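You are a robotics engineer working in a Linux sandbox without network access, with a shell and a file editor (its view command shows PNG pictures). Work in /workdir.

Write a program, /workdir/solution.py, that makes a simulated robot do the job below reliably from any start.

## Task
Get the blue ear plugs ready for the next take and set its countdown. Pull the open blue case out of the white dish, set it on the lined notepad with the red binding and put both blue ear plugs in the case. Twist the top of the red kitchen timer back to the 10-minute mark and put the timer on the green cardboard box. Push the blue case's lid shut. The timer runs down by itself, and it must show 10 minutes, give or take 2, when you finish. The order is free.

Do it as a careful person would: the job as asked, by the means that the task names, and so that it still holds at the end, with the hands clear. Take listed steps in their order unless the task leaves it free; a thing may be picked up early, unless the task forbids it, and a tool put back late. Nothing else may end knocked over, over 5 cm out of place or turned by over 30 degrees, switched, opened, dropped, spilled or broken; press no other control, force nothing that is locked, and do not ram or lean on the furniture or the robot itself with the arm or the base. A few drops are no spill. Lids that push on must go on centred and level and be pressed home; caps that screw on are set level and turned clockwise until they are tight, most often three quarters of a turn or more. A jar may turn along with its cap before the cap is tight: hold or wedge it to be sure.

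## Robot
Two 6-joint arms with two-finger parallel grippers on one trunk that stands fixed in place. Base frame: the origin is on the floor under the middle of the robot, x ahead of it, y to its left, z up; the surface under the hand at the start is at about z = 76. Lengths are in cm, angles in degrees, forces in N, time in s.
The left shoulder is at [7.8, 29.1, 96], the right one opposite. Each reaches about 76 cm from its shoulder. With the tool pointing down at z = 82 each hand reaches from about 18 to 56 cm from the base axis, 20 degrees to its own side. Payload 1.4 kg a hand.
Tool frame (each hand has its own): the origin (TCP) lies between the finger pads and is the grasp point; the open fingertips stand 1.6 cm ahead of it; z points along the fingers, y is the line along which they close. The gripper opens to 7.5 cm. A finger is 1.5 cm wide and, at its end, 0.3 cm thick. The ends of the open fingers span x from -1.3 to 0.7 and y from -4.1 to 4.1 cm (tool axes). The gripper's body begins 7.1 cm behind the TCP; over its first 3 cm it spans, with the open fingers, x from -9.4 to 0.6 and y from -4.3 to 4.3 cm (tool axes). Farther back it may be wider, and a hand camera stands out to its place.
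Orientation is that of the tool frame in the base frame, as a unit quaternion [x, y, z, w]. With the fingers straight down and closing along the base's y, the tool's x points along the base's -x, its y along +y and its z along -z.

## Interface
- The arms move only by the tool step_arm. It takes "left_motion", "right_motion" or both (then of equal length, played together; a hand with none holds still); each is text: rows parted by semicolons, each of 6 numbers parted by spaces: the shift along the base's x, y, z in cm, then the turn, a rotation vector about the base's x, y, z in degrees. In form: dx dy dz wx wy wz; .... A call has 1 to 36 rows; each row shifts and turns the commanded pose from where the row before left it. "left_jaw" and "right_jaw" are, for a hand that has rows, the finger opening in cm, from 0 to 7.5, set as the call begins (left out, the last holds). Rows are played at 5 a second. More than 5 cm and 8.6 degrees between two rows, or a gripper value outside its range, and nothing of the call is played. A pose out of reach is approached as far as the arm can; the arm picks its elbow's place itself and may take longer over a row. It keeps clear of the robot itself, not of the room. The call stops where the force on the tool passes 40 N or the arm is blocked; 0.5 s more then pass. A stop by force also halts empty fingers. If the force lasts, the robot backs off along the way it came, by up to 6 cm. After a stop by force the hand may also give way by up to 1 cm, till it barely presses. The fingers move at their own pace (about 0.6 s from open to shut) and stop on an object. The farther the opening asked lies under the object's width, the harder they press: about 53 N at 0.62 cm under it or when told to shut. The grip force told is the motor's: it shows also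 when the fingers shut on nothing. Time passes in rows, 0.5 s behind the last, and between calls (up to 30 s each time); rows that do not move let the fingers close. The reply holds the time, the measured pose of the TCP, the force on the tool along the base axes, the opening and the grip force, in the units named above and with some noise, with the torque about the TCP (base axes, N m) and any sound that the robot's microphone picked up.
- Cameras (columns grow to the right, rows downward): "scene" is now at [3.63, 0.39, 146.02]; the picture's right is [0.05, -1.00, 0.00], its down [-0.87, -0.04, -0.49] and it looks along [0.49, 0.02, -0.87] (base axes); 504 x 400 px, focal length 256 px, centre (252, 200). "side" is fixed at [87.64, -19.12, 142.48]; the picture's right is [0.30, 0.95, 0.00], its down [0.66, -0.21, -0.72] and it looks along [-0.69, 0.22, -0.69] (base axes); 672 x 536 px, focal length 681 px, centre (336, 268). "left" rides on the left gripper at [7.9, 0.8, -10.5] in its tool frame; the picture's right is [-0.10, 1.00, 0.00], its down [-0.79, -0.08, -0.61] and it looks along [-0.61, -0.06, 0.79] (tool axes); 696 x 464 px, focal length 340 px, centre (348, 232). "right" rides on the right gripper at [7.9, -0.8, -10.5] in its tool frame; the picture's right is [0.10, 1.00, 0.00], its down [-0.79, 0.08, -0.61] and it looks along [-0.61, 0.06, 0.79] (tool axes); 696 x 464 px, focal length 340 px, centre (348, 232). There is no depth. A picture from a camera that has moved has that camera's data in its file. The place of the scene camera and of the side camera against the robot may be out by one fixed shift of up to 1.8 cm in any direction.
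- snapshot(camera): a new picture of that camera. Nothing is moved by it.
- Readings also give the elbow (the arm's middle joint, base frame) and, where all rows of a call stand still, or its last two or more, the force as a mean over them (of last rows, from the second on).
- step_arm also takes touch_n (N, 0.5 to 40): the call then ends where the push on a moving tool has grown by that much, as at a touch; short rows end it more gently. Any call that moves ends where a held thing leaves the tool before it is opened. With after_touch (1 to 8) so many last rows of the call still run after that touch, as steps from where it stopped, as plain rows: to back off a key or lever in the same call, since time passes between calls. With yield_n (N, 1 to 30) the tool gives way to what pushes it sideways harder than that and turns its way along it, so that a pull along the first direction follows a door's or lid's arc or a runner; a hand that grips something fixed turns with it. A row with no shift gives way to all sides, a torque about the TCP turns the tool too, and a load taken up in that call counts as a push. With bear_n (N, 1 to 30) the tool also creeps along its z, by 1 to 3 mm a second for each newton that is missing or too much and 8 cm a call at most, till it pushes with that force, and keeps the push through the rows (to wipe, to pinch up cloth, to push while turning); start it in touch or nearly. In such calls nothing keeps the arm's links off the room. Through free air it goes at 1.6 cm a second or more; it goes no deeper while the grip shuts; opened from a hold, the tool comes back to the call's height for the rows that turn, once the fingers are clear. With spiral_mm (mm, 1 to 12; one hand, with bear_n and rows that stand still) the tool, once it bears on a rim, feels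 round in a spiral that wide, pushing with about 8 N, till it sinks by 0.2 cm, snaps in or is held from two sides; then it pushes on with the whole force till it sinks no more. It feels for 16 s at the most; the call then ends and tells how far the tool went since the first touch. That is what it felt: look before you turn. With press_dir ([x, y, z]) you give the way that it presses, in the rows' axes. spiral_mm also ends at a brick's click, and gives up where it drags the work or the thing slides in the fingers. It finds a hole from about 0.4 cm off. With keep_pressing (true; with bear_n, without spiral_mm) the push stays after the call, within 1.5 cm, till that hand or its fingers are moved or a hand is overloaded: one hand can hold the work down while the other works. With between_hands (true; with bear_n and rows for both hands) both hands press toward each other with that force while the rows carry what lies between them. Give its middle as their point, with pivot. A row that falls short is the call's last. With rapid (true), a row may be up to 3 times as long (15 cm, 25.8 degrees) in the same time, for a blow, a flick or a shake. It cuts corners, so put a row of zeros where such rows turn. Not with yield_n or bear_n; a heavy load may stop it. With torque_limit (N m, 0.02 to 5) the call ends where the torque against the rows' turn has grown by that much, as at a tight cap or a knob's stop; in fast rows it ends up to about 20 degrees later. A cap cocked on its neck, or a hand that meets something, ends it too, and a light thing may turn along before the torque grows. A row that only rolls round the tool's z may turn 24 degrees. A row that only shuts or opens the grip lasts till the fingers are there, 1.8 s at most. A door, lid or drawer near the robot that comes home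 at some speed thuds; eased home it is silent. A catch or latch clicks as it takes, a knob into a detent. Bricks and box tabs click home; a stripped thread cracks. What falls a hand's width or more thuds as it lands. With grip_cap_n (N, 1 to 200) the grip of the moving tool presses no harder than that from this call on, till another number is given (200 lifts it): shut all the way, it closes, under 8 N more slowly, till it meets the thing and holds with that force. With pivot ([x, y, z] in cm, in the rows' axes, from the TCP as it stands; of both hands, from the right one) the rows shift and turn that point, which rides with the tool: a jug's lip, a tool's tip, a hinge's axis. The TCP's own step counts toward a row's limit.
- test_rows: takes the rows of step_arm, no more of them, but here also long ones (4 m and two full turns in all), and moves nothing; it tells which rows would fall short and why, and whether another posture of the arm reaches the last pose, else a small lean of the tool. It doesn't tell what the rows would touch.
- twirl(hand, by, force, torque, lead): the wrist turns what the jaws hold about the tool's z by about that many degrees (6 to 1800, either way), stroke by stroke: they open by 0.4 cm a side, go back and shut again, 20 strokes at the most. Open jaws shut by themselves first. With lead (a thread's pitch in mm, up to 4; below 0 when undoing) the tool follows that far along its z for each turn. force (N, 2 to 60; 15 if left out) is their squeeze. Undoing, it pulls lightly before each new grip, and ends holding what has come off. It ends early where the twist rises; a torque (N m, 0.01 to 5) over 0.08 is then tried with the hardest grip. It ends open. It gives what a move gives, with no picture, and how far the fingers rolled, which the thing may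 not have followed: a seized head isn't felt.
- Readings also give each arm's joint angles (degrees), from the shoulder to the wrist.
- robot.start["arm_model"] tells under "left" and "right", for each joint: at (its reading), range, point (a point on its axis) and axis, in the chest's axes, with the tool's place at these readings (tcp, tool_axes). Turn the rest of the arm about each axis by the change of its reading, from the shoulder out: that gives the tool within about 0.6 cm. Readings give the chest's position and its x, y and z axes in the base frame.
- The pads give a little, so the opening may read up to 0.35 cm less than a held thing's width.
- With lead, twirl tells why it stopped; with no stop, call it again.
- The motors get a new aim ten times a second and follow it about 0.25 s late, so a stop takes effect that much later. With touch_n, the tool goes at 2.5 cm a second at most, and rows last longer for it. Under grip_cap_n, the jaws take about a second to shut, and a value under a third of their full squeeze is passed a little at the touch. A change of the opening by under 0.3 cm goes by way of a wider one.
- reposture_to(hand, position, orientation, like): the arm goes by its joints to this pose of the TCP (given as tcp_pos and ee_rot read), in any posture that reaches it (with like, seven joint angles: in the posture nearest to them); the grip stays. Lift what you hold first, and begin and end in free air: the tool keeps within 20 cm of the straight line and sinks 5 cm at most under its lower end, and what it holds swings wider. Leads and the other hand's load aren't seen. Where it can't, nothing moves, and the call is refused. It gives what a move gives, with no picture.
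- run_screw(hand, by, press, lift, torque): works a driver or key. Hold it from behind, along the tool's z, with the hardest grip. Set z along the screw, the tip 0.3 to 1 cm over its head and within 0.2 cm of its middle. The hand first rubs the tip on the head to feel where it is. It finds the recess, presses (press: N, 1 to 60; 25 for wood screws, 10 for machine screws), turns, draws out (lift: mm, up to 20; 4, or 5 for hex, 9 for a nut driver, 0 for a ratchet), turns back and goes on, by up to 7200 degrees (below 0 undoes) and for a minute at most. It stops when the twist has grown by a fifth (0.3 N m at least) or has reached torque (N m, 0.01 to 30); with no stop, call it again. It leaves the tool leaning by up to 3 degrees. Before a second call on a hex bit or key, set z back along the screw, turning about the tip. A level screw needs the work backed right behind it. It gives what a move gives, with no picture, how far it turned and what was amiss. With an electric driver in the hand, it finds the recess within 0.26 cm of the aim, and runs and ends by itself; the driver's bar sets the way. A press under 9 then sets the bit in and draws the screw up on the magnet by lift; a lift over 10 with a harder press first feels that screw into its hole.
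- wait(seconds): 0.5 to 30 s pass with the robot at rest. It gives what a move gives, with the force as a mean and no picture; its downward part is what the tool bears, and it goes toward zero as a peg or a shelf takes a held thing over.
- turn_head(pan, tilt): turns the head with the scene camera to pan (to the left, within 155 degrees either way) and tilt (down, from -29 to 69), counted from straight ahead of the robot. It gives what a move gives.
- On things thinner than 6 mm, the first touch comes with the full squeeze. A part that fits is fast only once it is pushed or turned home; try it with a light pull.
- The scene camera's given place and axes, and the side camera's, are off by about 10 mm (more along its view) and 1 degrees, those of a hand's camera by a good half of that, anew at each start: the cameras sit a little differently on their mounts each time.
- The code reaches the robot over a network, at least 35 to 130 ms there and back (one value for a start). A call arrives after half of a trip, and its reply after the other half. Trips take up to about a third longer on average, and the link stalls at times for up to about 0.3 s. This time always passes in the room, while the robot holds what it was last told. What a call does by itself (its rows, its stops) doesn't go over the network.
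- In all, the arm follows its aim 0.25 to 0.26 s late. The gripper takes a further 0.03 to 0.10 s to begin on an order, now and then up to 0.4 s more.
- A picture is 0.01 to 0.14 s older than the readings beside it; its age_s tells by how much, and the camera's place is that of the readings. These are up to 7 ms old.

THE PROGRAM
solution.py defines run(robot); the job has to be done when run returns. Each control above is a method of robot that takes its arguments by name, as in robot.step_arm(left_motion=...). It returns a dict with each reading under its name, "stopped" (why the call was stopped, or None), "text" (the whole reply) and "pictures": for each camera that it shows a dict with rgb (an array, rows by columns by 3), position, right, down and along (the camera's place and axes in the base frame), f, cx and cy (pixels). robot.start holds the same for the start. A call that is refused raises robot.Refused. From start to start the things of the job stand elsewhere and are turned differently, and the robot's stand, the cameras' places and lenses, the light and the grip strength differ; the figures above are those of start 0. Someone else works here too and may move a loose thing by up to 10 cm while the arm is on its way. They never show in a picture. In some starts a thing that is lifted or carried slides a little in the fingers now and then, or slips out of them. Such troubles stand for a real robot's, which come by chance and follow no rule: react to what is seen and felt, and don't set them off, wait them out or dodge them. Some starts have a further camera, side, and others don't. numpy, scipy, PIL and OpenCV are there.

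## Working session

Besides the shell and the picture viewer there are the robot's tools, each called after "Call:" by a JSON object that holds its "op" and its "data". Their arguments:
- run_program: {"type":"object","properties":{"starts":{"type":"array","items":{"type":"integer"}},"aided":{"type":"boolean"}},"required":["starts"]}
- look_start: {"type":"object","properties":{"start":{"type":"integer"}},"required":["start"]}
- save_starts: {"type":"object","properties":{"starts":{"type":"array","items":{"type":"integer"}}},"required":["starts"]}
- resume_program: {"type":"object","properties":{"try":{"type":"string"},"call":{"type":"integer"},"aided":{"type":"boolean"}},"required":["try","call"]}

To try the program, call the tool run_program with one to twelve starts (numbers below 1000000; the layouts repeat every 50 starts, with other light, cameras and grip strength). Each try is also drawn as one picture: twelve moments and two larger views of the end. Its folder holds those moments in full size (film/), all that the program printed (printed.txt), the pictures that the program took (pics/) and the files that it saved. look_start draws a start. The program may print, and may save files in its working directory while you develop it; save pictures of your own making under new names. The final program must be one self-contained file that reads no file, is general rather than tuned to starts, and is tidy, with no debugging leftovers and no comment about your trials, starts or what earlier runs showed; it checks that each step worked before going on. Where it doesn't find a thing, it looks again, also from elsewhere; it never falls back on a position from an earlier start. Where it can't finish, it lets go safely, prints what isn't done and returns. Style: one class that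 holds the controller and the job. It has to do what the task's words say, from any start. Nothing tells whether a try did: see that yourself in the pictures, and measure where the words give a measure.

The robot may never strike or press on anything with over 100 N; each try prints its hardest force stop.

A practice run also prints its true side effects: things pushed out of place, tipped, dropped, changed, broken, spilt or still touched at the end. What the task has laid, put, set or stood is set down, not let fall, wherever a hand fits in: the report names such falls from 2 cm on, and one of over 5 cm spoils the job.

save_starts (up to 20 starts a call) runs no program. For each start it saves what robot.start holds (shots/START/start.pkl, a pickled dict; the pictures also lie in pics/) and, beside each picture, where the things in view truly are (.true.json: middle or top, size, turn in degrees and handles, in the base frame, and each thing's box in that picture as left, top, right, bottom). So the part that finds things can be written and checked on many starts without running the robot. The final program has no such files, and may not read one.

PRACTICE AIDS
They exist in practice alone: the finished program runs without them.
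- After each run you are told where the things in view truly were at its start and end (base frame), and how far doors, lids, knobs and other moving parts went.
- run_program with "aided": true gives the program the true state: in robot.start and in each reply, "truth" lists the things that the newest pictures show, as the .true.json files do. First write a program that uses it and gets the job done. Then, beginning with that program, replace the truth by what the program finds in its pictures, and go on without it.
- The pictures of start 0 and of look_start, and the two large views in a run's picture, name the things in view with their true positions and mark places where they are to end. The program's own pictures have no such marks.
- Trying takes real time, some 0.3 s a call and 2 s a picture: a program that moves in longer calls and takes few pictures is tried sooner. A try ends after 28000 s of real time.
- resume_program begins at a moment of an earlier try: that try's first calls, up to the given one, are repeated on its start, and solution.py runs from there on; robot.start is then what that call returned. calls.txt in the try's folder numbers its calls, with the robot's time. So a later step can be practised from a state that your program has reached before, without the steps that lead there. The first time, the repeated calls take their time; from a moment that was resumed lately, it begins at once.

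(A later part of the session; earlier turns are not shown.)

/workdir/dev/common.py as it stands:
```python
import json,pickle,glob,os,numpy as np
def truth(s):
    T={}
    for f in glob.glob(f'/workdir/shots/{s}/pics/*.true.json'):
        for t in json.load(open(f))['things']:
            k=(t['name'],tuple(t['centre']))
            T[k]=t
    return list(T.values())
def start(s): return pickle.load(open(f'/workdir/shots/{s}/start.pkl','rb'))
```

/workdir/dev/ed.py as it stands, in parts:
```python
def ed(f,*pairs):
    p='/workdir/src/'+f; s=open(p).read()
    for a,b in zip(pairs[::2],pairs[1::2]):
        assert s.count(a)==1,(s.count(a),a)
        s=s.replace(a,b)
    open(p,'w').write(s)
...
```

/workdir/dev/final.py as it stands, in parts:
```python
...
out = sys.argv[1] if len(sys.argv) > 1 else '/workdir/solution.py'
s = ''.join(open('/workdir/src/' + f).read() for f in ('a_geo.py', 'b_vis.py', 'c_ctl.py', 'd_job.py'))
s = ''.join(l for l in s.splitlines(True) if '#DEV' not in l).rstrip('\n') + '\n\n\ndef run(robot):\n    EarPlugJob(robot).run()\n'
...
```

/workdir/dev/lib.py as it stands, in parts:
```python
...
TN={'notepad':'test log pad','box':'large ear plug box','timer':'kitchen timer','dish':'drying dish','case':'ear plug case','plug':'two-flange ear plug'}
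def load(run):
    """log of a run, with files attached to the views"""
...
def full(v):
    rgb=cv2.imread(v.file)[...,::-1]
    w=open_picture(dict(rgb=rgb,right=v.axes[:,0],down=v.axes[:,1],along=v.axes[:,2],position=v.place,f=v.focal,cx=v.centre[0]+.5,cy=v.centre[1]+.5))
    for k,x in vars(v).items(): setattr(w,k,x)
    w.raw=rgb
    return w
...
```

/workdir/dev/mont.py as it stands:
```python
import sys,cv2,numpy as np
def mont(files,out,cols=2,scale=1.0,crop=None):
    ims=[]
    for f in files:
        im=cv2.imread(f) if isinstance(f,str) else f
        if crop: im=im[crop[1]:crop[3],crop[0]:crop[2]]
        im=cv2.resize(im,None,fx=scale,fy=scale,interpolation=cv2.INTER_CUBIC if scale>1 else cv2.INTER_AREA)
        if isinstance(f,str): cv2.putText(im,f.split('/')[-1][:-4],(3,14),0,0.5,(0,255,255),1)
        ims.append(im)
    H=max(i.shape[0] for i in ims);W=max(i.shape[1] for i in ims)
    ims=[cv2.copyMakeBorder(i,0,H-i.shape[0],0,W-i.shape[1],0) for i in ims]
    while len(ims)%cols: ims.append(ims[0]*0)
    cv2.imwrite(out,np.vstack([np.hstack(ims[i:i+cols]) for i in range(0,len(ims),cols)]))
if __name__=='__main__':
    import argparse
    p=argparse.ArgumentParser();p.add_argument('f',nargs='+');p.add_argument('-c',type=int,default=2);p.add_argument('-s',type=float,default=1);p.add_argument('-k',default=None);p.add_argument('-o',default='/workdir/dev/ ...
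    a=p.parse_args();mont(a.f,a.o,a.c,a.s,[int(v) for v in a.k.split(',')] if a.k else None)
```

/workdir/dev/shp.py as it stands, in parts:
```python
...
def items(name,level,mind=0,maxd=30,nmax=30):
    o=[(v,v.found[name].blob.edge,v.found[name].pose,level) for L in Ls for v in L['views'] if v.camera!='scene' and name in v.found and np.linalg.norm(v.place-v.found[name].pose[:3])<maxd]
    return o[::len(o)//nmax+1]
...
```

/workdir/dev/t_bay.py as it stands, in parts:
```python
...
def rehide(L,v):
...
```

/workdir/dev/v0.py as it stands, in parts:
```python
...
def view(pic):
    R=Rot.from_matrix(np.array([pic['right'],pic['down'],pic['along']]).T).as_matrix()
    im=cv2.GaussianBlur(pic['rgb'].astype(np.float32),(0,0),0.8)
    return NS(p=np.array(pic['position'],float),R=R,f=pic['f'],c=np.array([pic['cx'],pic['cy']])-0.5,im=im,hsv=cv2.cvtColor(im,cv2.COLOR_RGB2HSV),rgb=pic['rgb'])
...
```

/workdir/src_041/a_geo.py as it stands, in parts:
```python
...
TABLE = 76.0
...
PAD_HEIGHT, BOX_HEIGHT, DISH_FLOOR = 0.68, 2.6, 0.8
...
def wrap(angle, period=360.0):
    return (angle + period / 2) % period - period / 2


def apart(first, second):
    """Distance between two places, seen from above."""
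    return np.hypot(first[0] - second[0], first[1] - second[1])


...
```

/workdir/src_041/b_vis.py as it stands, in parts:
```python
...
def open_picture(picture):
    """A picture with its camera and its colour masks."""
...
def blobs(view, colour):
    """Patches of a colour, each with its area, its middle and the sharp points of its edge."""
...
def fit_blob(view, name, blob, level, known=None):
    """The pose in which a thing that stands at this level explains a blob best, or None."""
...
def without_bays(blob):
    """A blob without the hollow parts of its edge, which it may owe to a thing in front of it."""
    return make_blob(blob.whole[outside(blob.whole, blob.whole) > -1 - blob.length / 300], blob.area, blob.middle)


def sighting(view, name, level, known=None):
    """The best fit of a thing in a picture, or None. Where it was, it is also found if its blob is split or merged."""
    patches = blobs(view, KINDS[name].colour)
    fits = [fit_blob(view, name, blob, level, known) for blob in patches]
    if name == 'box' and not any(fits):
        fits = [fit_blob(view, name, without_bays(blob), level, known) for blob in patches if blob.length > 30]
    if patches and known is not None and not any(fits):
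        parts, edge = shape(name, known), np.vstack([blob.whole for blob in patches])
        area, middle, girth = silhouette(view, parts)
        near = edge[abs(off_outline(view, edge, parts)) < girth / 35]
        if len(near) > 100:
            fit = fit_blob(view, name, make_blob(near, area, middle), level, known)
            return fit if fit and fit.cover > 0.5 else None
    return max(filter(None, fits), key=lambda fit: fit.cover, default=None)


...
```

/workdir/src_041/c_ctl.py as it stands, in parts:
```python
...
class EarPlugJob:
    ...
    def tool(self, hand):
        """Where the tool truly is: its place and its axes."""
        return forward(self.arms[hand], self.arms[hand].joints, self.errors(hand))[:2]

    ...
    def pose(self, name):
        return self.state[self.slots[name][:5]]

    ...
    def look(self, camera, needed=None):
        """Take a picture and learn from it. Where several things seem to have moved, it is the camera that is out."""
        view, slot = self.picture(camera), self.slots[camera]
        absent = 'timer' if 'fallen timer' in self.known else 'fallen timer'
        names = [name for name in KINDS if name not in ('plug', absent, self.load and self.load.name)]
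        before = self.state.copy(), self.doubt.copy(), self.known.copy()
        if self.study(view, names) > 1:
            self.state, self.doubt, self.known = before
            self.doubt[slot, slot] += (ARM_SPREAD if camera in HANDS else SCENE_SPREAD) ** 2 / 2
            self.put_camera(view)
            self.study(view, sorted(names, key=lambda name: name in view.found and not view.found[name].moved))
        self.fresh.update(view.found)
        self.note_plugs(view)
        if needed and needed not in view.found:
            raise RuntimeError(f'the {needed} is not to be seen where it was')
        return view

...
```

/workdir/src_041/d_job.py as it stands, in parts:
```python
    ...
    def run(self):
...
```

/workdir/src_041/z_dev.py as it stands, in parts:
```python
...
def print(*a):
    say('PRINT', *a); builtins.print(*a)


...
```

View /workdir/dev/m.png

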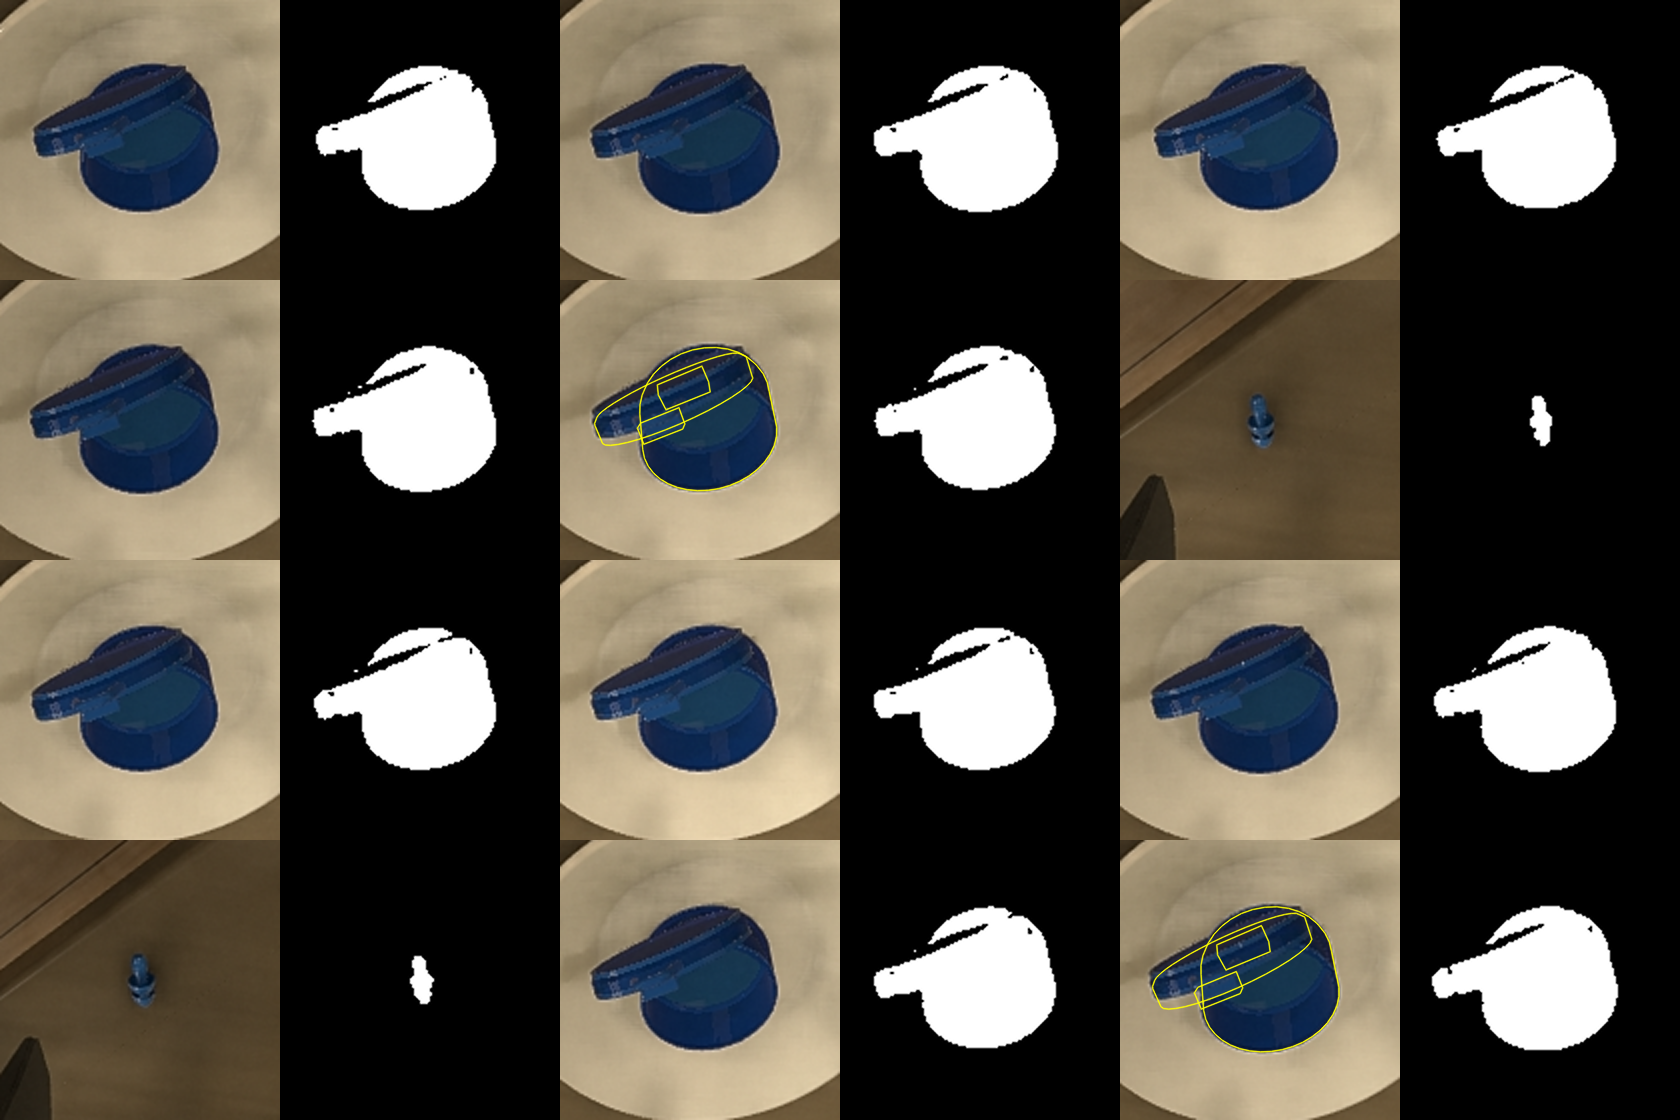

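```bash
cd /workdir; grep -c "not to be seen where" runs/03[1-9]*/printed.txt runs/04*/printed.txt | grep -v ":0"; grep -h "Setback" runs/03[1-9]*/printed.txt runs/04*/printed.txt | sort | uniq -c | sort -rn; ls runs/*/log.pkl | wc -l; ls runs/*/log.pkl | tail -60 | tr '\n' ' '; cat dev/miss.py; cat dev/t_bay.py; nproc
cd dev; python3 - <<'E'
from lib import *
f='/workdir/runs/042_start1041/pics/016_left'
p=json.load(open(f+'.json')); p['rgb']=cv2.imread(f+'.png')[...,::-1]
v=open_picture(p)
hsv=cv2.cvtColor(v.rgb,cv2.COLOR_RGB2HSV)
for r in range(72,98): print(r,v.rgb[r,345].round(),hsv[r,345].round(2),'|',v.rgb[r-10,368].round(),hsv[r-10,368].round(2))
E
```

```text
runs/036_start540/printed.txt:1
runs/037_start611/printed.txt:1
runs/037_start624/printed.txt:1
runs/038_start747/printed.txt:1
runs/042_start1041/printed.txt:9
     18 Setback: the timer is no longer where it was
      9 Setback: the case is not to be seen where it was
      8 Setback: the plug is no longer where it was
      4 Setback: there is no way to take a plug to the case
      4 Setback: the timer is not to be seen where it was
      4 Setback: the right hand did not get there: it fell short
      4 Setback: the left hand did not get there: it fell short
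      3 Setback: the timer has slid in the fingers
      2 Setback: the right hand did not get there: stopped in row 4 (right hand): the held thing left the tool; the commanded pose is now the measured one
      2 Setback: the right hand did not get there: stopped in row 1 (right hand): the held thing left the tool; the commanded pose is now the measured one
      1 Setback: there is no way to draw a plug out
      1 Setback: the right hand did not get there: stopped in row 9 (right hand): the held thing left the tool; the commanded pose is now the measured one
      1 Setback: the left hand did not get there: something is in its way
212
runs/032_start427/log.pkl runs/032_start430/log.pkl runs/032_start433/log.pkl runs/032_start435/log.pkl runs/032_start436/log.pkl runs/032_start437/log.pkl runs/034_start147/log.pkl runs/034_start197/log.pkl runs/034_start247/log.pkl runs/034_start297/log.pkl runs/034_start47/log.pkl runs/034_start97/log.pkl runs/036_start540/log.pkl runs/036_start541/log.pkl runs/036_start542/log.pkl runs/036_start543/log.pkl runs/036_start544/log.pkl runs/036_start545/log.pkl runs/036_start546/log.pkl runs/036_start548/log.pkl runs/036_start549/log.pkl runs/036_start593/log.pkl runs/036_start594/log.pkl runs/036_start598/log.pkl runs/037_start549/log.pkl runs/037_start602/log.pkl runs/037_start606/log.pkl runs/037_start609/log.pkl runs/037_start610/log.pkl runs/037_start611/log.pkl runs/037_start612/log.pkl runs/037_start613/log.pkl runs/037_start616/log.pkl runs/037_start620/log.pkl runs/037_start624/log.pkl runs/037_start629/log.pkl runs/039_start717/log.pkl runs/039_start767/log.pkl runs/039_start772/log.pkl runs/039_start787/log.pkl runs/039_start789/log.pkl runs/039_start797/log.pkl runs/039_start817/log.pkl runs/039_start847/log.pkl runs/039_start867/log.pkl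 runs/039_start917/log.pkl runs/040_start47/log.pkl runs/040_start708/log.pkl runs/040_start715/log.pkl runs/040_start732/log.pkl runs/040_start776/log.pkl runs/040_start797/log.pkl runs/040_start847/log.pkl runs/040_start897/log.pkl runs/041_start47/log.pkl runs/041_start765/log.pkl runs/041_start770/log.pkl runs/041_start782/log.pkl runs/041_start847/log.pkl runs/041_start947/log.pkl from lib import *
# miss.py name first_run : close views in which the thing was not found
name=sys.argv[1]; ims=[]; tot=0; miss=[]
for d in sorted(glob.glob('/workdir/runs/*_start*')):
    if int(d.split('/')[-1][:3])<int(sys.argv[2]) or not os.path.exists(d+'/log.pkl'): continue
    L=load(d); k=0
    for v in L['views']:
        if v.camera=='scene' or not hasattr(v,'found') or name not in v.est or (v.load and v.load.name==name): continue
        if apart(v.tool[0],v.est[name])>7: continue
        tot+=1
        if name not in v.found:
            miss.append((d.split('/')[-1][4:],v.n)); k+=1
            if k>2: continue
            w=full(v); im=w.raw[...,::-1].copy()
            for b in blobs(w,KINDS[name].colour):
                for p in b.edge: cv2.circle(im,tuple(np.round(p).astype(int).tolist()),1,(0,255,0),-1)
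            c=np.clip(project(v,np.vstack(shape(name,v.est[name])).mean(0)).astype(int),[150,110],[546,354]); im=im[c[1]-110:c[1]+110,c[0]-150:c[0]+150].copy()
            cv2.putText(im,'%s #%d'%miss[-1],(3,14),0,0.5,(0,255,255),1); ims.append(im)
print(tot,len(miss)); mont(ims[:12],'m.png',4)
from lib import *
import lib
from multiprocessing import Pool
def rehide(L,v):
    r=[c[2] for c in L['calls'][:v.n+1] if 'left_joint angles' in c[2]][-1]
    ball = lathe([(2.5, -4.0), (4.6, 0.0), (2.5, 4.0)], 8)
    for hand,arm in L['arms'].items():
        place,axes,points,_=forward(arm,np.array(r[hand+'_joint angles'])[JOINTS],L['state'][L['slots'][hand]])
        parts=gripper_parts(r[hand+'_finger_gap'])
        if hand==v.camera: place,axes=v.tool
        else:
            paint(v,v.hidden,[np.vstack([ball+a,ball+b]) for a,b in zip(points,points[1:]) if min((np.array([a,b])-v.place)@v.axes[:,2])>5]); parts.append(block([0,10],[-2.5,2.5],[-9.5,-13.5]))
        if v.load and v.load.hand==hand: parts+=v.load.parts
        paint(v,v.hidden,[p@axes.T+place for p in parts])
    v.hidden=cv2.dilate(v.hidden,np.ones((7,7),np.uint8)); return v
def one(d):
    L=load(d); o=[]
    for v in L['views'][:(45 if '026' in d else 999)]:
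        v=rehide(L,full(v)); T=v.truth[TN['box']]
        if not any(b.area>100 for b in blobs(v,'green')): continue
        lib.BAYS=False
        if sighting(v,'box',TABLE,v.est.get('box')): continue
        lib.BAYS=True; b=sighting(v,'box',TABLE,v.est.get('box'))
        o.append('%d%s'%(v.n,v.camera[0])+(':%.2f %.2f d%.1f a%.0f'%(b.share,b.cover,apart(b.pose,T['centre']),wrap(b.pose[3]-T['yaw']-90,180)) if b else ''))
    return d.split('/')[-1],[x for x in o if ':' in x or '026' in d]
if __name__=='__main__':
    for r in Pool(2).imap(one,[d for p in sys.argv[1:] for d in sorted(glob.glob('/workdir/runs/'+p))]): print(r[0],' | '.join(r[1]))
2
72 [151. 137. 110.] [ 39.1    0.27 150.73] | [148. 135. 108.] [ 40.05   0.27 147.98]
73 [150. 136. 110.] [ 39.46   0.27 150.01] | [145. 132. 107.] [ 39.85   0.27 145.01]
74 [149. 135. 108.] [ 39.63   0.27 148.66] | [140. 128. 106.] [ 39.35   0.24 139.94]
75 [147. 134. 107.] [ 39.72   0.28 147.47] | [125. 117. 104.] [ 36.78   0.17 125.42]
76 [146. 132. 105.] [ 39.93   0.28 146.21] | [90. 88. 89.] [328.43   0.02  90.24]
77 [144. 130. 102.] [ 40.05   0.29 143.71] | [48. 53. 69.] [225.45   0.3   69.24]
78 [142. 128. 101.] [ 40.17   0.29 141.59] | [22. 33. 59.] [222.64   0.62  59.04]
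79 [140. 127. 100.] [ 39.95   0.29 140.26] | [16. 29. 59.] [221.94   0.73  58.73]
80 [139. 126. 101.] [ 39.23   0.28 139.06] | [14. 26. 55.] [221.75   0.75  54.54]
81 [131. 119.  98.] [ 38.04   0.25 131.08] | [15. 25. 50.] [222.7    0.7   49.54]
82 [105.  95.  83.] [ 33.33   0.2  104.73] | [21. 28. 50.] [225.79   0.58  50.  ]
83 [64. 58. 59.] [353.13   0.08  63.83] | [30. 34. 56.] [230.4    0.47  55.78]
84 [41. 39. 50.] [248.76   0.22  50.32] | [35. 38. 59.] [233.61   0.4   59.13]
85 [36. 37. 52.] [238.02   0.3   51.9 ] | [34. 36. 54.] [235.68   0.37  54.21]
86 [35. 36. 51.] [237.24   0.31  51.15] | [32. 33. 49.] [237.18   0.33  48.52]
87 [35. 36. 50.] [238.06   0.29  49.89] | [33. 33. 47.] [237.63   0.3   46.78]
88 [35. 36. 49.] [237.13   0.29  49.28] | [34. 34. 47.] [240.69   0.28  46.86]
89 [34. 36. 50.] [234.21   0.32  49.88] | [34. 34. 47.] [240.67   0.28  47.09]
90 [35. 40. 58.] [226.26   0.39  57.53] | [33. 34. 48.] [237.26   0.31  48.18]
91 [42. 54. 77.] [219.59   0.46  77.41] | [31. 35. 52.] [229.71   0.4   51.68]
92 [42. 62. 93.] [215.97   0.55  93.15] | [32. 41. 63.] [221.38   0.5   62.99]
93 [34. 60. 94.] [214.26   0.64  93.99] | [35. 53. 80.] [216.47   0.56  80.34]
94 [18. 45. 79.] [214.16   0.77  79.18] | [31. 56. 88.] [213.96   0.65  87.8 ]
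95 [10. 35. 70.] [214.63   0.86  70.23] | [22. 50. 85.] [213.18   0.74  84.92]
96 [12. 38. 73.] [214.8    0.84  73.41] | [10. 38. 74.] [213.46   0.87  73.87]
97 [18. 44. 80.] [214.97   0.77  80.3 ] | [ 6. 33. 68.] [214.14   0.91  68.44]
```

```bash
cd /workdir/dev; cat > t_1041b.py <<'E'
from lib import *
def weak(v,mode):
    hue,sat,val=np.moveaxis(cv2.cvtColor(v.rgb,cv2.COLOR_RGB2HSV),-1,0)
    s=v.masks['blue'].astype(np.uint8)
    w=(hue>195)&(hue<265)&(sat>0.2)
    if mode==1: near=cv2.morphologyEx(s,cv2.MORPH_CLOSE,np.ones((9,9),np.uint8))
    if mode==2: near=cv2.dilate(s,np.ones((13,13),np.uint8))
    if mode==3: near=np.ones_like(s); w&=val*sat>9
    v.masks['blue']=(s>0)|(w&(near>0))
for n in ['016','023','030','037','044','054','061','068','078','084']:
    f=f'/workdir/runs/042_start1041/pics/{n}_left'
    p=json.load(open(f+'.json')); p['rgb']=cv2.imread(f+'.png')[...,::-1]
    for mode in (0,1,2,3):
        v=open_picture(p)
        if mode: weak(v,mode); fit=sighting(v,'case',TABLE+DISH_FLOOR)
        else: fit=fit_blob(v,'case',without_bays(max(blobs(v,'blue'),key=lambda b:b.area)),TABLE+DISH_FLOOR)
        print(n,mode,fit and (fit.pose,round(fit.share,2),round(fit.cover,2)))
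E
python3 t_1041b.py; python3 miss.py case 26
```

```text
016 0 (array([ 60.82,  13.71,  77.01, 177.19, 121.78]), np.float64(1.0), np.float64(0.71))
016 1 (array([ 60.82,  13.71,  77.01, 177.08, 120.14]), np.float64(0.83), np.float64(0.78))
016 2 (array([ 60.77,  13.71,  77.05, 176.67, 121.86]), np.float64(1.0), np.float64(0.92))
016 3 (array([ 60.77,  13.71,  77.05, 176.67, 121.86]), np.float64(1.0), np.float64(0.92))
023 0 (array([ 60.93,  13.71,  77.04, 177.1 , 122.37]), np.float64(1.0), np.float64(0.7))
023 1 (array([ 60.93,  13.7 ,  77.04, 177.03, 120.27]), np.float64(0.83), np.float64(0.77))
023 2 (array([ 60.89,  13.7 ,  77.07, 176.77, 122.23]), np.float64(1.0), np.float64(0.93))
023 3 (array([ 60.89,  13.7 ,  77.07, 176.77, 122.23]), np.float64(1.0), np.float64(0.93))
030 0 (array([ 60.84,  13.69,  77.  , 177.14, 121.85]), np.float64(1.0), np.float64(0.7))
030 1 (array([ 60.84,  13.69,  77.  , 177.18, 120.59]), np.float64(0.83), np.float64(0.77))
030 2 (array([ 60.79,  13.69,  77.04, 176.86, 121.88]), np.float64(1.0), np.float64(0.92))
030 3 (array([ 60.79,  13.69,  77.04, 176.86, 121.88]), np.float64(1.0), np.float64(0.92))
037 0 (array([ 60.8 ,  13.7 ,  77.03, 176.91, 121.71]), np.float64(1.0), np.float64(0.71))
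037 1 (array([ 60.79,  13.7 ,  77.04, 176.8 , 121.69]), np.float64(0.96), np.float64(0.88))
037 2 (array([ 60.77,  13.7 ,  77.06, 176.59, 121.79]), np.float64(1.0), np.float64(0.93))
037 3 (array([ 60.77,  13.7 ,  77.06, 176.59, 121.79]), np.float64(1.0), np.float64(0.93))
044 0 (array([ 60.82,  13.69,  77.04, 177.08, 121.69]), np.float64(1.0), np.float64(0.71))
044 1 (array([ 60.82,  13.69,  77.04, 176.89, 121.7 ]), np.float64(0.95), np.float64(0.87))
044 2 (array([ 60.78,  13.69,  77.07, 176.79, 121.8 ]), np.float64(1.0), np.float64(0.92))
044 3 (array([ 60.78,  13.69,  77.07, 176.79, 121.8 ]), np.float64(1.0), np.float64(0.92))
054 0 (array([ 60.83,  13.66,  76.97, 176.82, 121.27]), np.float64(1.0), np.float64(0.69))
054 1 (array([ 60.85,  13.66,  76.96, 176.85, 121.28]), np.float64(0.91), np.float64(0.83))
054 2 (array([ 60.81,  13.67,  76.99, 176.61, 121.83]), np.float64(1.0), np.float64(0.92))
054 3 (array([ 60.81,  13.67,  76.99, 176.61, 121.83]), np.float64(1.0), np.float64(0.92))
061 0 (array([ 60.87,  13.66,  77.06, 177.15, 121.93]), np.float64(1.0), np.float64(0.69))
061 1 (array([ 60.86,  13.65,  77.07, 176.88, 121.42]), np.float64(0.92), np.float64(0.85))
061 2 (array([ 60.82,  13.66,  77.11, 176.69, 121.91]), np.float64(1.0), np.float64(0.92))
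061 3 (array([ 60.82,  13.66,  77.11, 176.69, 121.91]), np.float64(1.0), np.float64(0.92))
068 0 (array([ 60.83,  13.67,  76.96, 177.12, 121.8 ]), np.float64(1.0), np.float64(0.72))
068 1 (array([ 60.82,  13.67,  76.97, 176.89, 121.37]), np.float64(0.95), np.float64(0.88))
068 2 (array([ 60.78,  13.68,  77.01, 176.69, 121.76]), np.float64(1.0), np.float64(0.92))
068 3 (array([ 60.78,  13.68,  77.01, 176.69, 121.76]), np.float64(1.0), np.float64(0.92))
078 0 (array([ 60.84,  13.61,  77.08, 176.74, 121.53]), np.float64(1.0), np.float64(0.7))
078 1 (array([ 60.85,  13.61,  77.07, 176.61, 121.69]), np.float64(0.93), np.float64(0.85))
078 2 (array([ 60.8 ,  13.62,  77.11, 176.35, 121.8 ]), np.float64(1.0), np.float64(0.93))
078 3 (array([ 60.8 ,  13.62,  77.11, 176.35, 121.8 ]), np.float64(1.0), np.float64(0.93))
084 0 (array([ 60.76,  13.59,  77.06, 176.88, 121.77]), np.float64(1.0), np.float64(0.69))
084 1 (array([ 60.76,  13.59,  77.06, 176.74, 121.03]), np.float64(0.91), np.float64(0.84))
084 2 (array([ 60.72,  13.59,  77.09, 176.45, 121.86]), np.float64(1.0), np.float64(0.93))
084 3 (array([ 60.72,  13.59,  77.09, 176.45, 121.86]), np.float64(1.0), np.float64(0.93))
1752 28
```

View /workdir/dev/m.png

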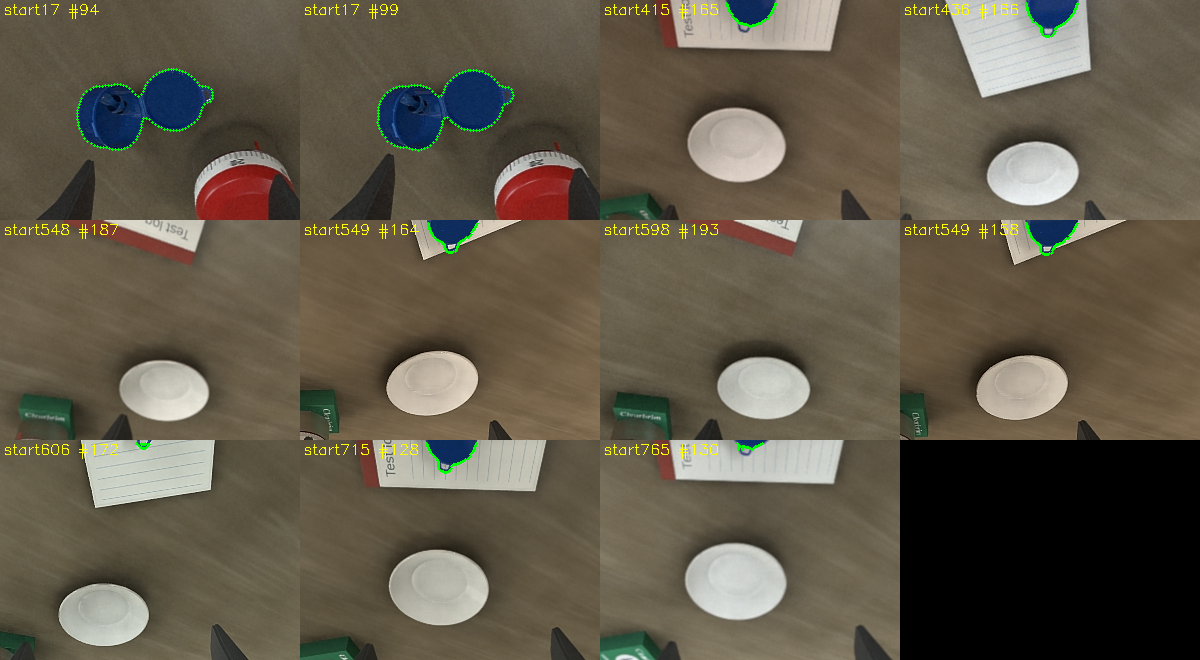

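```bash
cd /workdir/dev; cat > t_cast.py <<'E'
from lib import *
seen={}
for d in sorted(glob.glob('/workdir/runs/*_start*'))+sorted(glob.glob('/workdir/shots/*')):
    s=int(d.split('start')[-1]) if 'runs' in d else int(d.split('/')[-1])
    for h in ('left','right'):
        f=f'{d}/pics/000_{h}.png'
        if (s,h) in seen or not os.path.exists(f): continue
        im=cv2.imread(f)[...,::-1].astype(float)
        c=im[440:462,250:450].reshape(-1,3).mean(0)
        seen[s,h]=(c[2]/c[0],c[1]/np.sqrt(c[0]*c[2]),c.mean(),np.median(im[:200].max(2)),f)
a=sorted(seen.items(),key=lambda x:x[1][0])
print(len(a))
for k,v in a[:8]+a[-8:]: print(k,np.round(v[:4],2))
A=np.array([v[:4] for k,v in a]); print(np.percentile(A,[0,1,10,50,90,99,100],axis=0)); print(seen[1041,'left'])
b=sorted(seen.items(),key=lambda x:x[1][3])
ims=[]
for k,v in a[:3]+a[-3:]+b[:3]+b[-3:]:
    im=cv2.resize(cv2.imread(v[4]),None,fx=.7,fy=.7,interpolation=cv2.INTER_AREA); cv2.putText(im,str(k),(3,14),0,0.5,(0,255,255),1); ims.append(im)
mont(ims,'m.png',3)
E
python3 t_cast.py
```

```text
374
(1041, 'left') [  0.69   1.07  36.6  103.  ]
(313, 'right') [  0.71   1.07  90.14 103.  ]
(770, 'left') [  0.72   1.04  70.44 119.  ]
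(437, 'right') [ 0.74  1.04 67.52 98.  ]
(30, 'left') [ 0.75  1.05 62.15 88.  ]
(25, 'right') [ 0.75  1.04 93.69 80.  ]
(18, 'left') [ 0.75  1.03 85.38 90.  ]
(260, 'left') [  0.75   0.99  56.59 144.  ]
(609, 'left') [ 1.13  1.01 55.27 98.  ]
(543, 'left') [  1.14   1.    59.11 117.  ]
(381, 'right') [ 1.14  0.99 48.51 93.  ]
(76, 'left') [ 1.15  0.98 52.54 92.  ]
(725, 'left') [ 1.15  1.   39.92 93.  ]
(609, 'right') [ 1.17  1.   55.93 90.  ]
(817, 'right') [ 1.21  1.01 44.11 85.  ]
(36, 'left') [ 1.27  1.02 42.06 85.  ]
[[  0.69   0.96  19.89  72.  ]
 [  0.74   0.97  26.22  76.  ]
 [  0.83   0.99  36.56  84.3 ]
 [  0.94   1.01  49.76  98.  ]
 [  1.03   1.04  69.95 118.7 ]
 [  1.15   1.07  93.9  146.62]
 [  1.27   1.08 104.32 176.  ]]
(np.float64(0.6922328748089481), np.float64(1.0688145591672351), np.float64(36.595), np.float64(103.0), '/workdir/runs/042_start1041/pics/000_left.png')
```

View /workdir/dev/m.png

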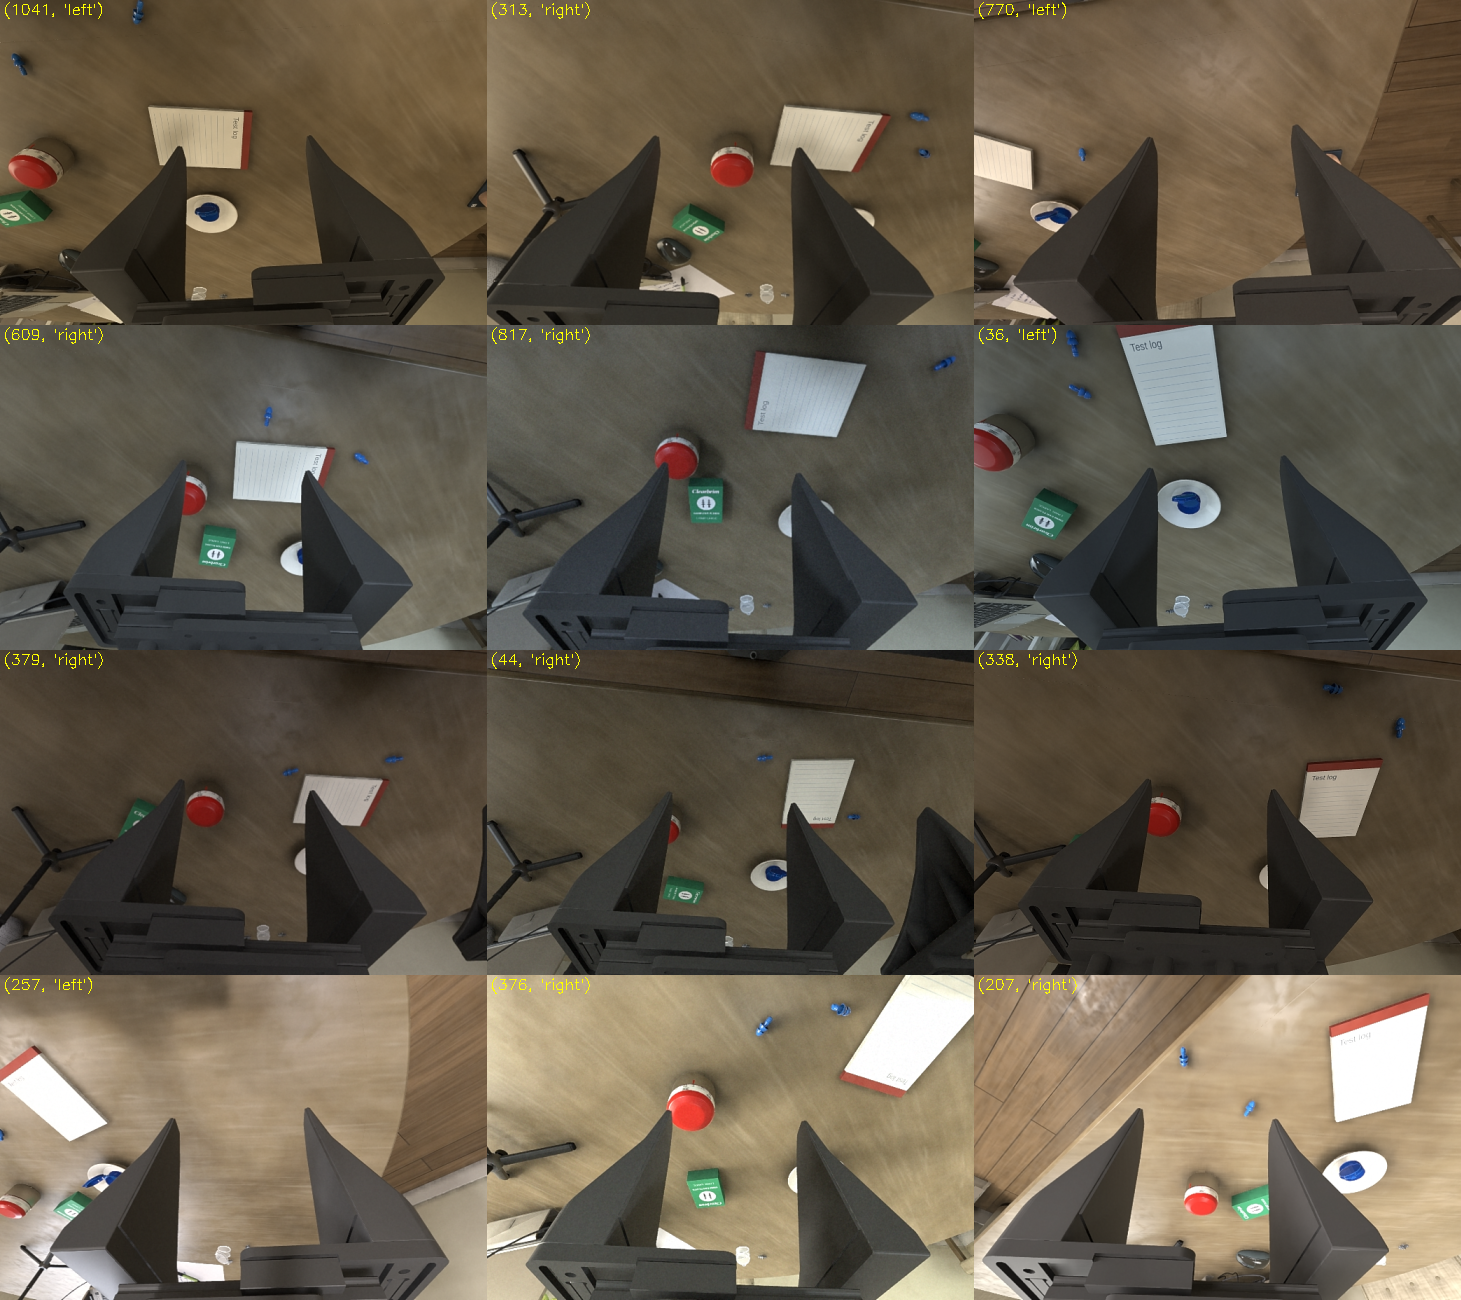

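```bash
cd /workdir/dev; cat > t_bay2.py <<'E'
from lib import *
from t_bay import rehide
from multiprocessing import Pool
def one(d):
    L=load(d); o=[]; prev=None
    for v in L['views']:
        known=prev; prev=v.est.get('case')
        if not hasattr(v,'found') or (v.load and v.load.name=='case'): continue
        had=v.found.get('case')
        if had and had.cover>0.75: continue
        v=rehide(L,full(v)); T=v.truth[TN['case']]
        level=known[2] if known is not None else TABLE+DISH_FLOOR
        P=blobs(v,'blue')
        if any(fit_blob(v,'case',b,level,known) for b in P): continue
        fits=[f for b in P if b.length>30 for f in [fit_blob(v,'case',without_bays(b),level,known)] if f]
        for b in fits: o.append('%d%s%s:s%.2f c%.2f n%d d%.1f a%.0f l%.0f'%(v.n,v.camera[0],'*' if had else '',b.share,b.cover,b.blob.length,apart(b.pose,T['centre']),wrap(b.pose[3]-prev[3]) if prev is not None else 999,b.pose[4]-prev[4] if prev is not None else 999))
    return d.split('/')[-1],o
if __name__=='__main__':
    for r in Pool(2).imap(one,[d for p in sys.argv[1:] for d in sorted(glob.glob('/workdir/runs/'+p))]): print(r[0],' | '.join(r[1]))
E
time python3 t_bay2.py '036*' '037*' '041*'
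```

```text
036_start540 
036_start541 
036_start542 
036_start543 
036_start544 
036_start545 
036_start546 
036_start548 
036_start549 
036_start593 
036_start594 
036_start598 
037_start549 
037_start602 
037_start606 
037_start609 
037_start610 
037_start611 
037_start612 
037_start613 
037_start616 
037_start620 
037_start624 
037_start629 
041_start47 
041_start765 
041_start770 
041_start782 
041_start847 
041_start947 
real	0m19.011s
user	0m33.425s
sys	0m2.484s
```

```bash
cd /workdir/dev; python3 - <<'E'
import glob,os,subprocess
ds=[os.path.basename(os.path.dirname(f)) for f in sorted(glob.glob('/workdir/runs/*/log.pkl')) if 24<=int(f.split('/')[-2][:3])<=34]
print(len(ds))
r=subprocess.run(['python3','t_bay2.py']+ds,capture_output=True,text=True)
print('\n'.join(l for l in r.stdout.splitlines() if ':' in l)); print(r.stderr[-800:])
E
```

```text
85
030_start17 195r:s0.62 c0.38 n436 d3.6 a-3 l-1
```

```bash
cd /workdir/dev; python3 - <<'E'
from ed import *
ed('b_vis.py',"if name == 'box' and not any(fits):","if name in ('box', 'case') and not any(fits):",
   '"""A blob without the hollow parts of its edge, which it may owe to a thing in front of it."""','"""A blob without the hollow parts of its edge, which it may owe to a sheen or to a thing in front of it."""')
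ed('c_ctl.py',"""        if needed and needed not in view.found:
""","""        if needed and needed not in view.found:
            self.arms[camera].barred.append(self.tool(camera))
""")
E
cd /workdir; cat src/a_geo.py | head -60; python3 dev/final.py; cp -r src src_043
```

```text
"""Pack the blue ear plugs into their case on the notepad and set the kitchen timer.

Lengths are in cm and angles in degrees. Things are found by their colour and
located by fitting their outlines. Every picture also refines, in one Kalman
filter, how the arms and cameras truly lie against their readings.
"""
from collections import Counter
from itertools import product
from types import SimpleNamespace

import cv2
import numpy as np
from scipy.ndimage import gaussian_filter1d, map_coordinates
from scipy.spatial import ConvexHull
from scipy.spatial.transform import Rotation

HANDS = ('left', 'right')
TABLE = 76.0
UP = np.array([0.0, 0.0, 1.0])
WIDE = 7.5
TIP = 1.6
FINGERTIP = np.array([-0.16, 0.0, TIP])

PAD_HEIGHT, BOX_HEIGHT, DISH_FLOOR = 0.68, 2.6, 0.8
CASE_RADIUS, CASE_HEIGHT, LID_TOP = 1.91, 1.61, 2.08
TIMER_RADIUS, TIMER_HEIGHT = 3.11, 6.3


# ---------------------------------------------------------------- geometry

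def turn(vector):
    """Rotation matrix of a rotation vector."""
    return cv2.Rodrigues(np.radians(np.asarray(vector, float)))[0]


def turn_between(first, second):
    """Rotation vector that takes one orientation to another."""
    return Rotation.from_matrix(second @ first.T).as_rotvec(degrees=True)


def heading(yaw):
    return np.array([np.cos(np.radians(yaw)), np.sin(np.radians(yaw)), 0.0])


def yaw_of(vector):
    return np.degrees(np.arctan2(vector[1], vector[0]))


def wrap(angle, period=360.0):
    return (angle + period / 2) % period - period / 2


def apart(first, second):
    """Distance between two places, seen from above."""
    return np.hypot(first[0] - second[0], first[1] - second[1])


def tool_axes(yaw, lean=0.0, roll=0.0):
    """Fingers down, the camera looking along yaw, the fingertips tipped forward by lean and sideways by roll."""
    return turn(UP * yaw) @ turn([roll, 0, 0]) @ turn([0, -lean, 0]) @ np.diag([-1.0, 1.0, -1.0])
unused ['_', '__init__']
undefined []
unused attrs [] []
long [] lines 1659
```

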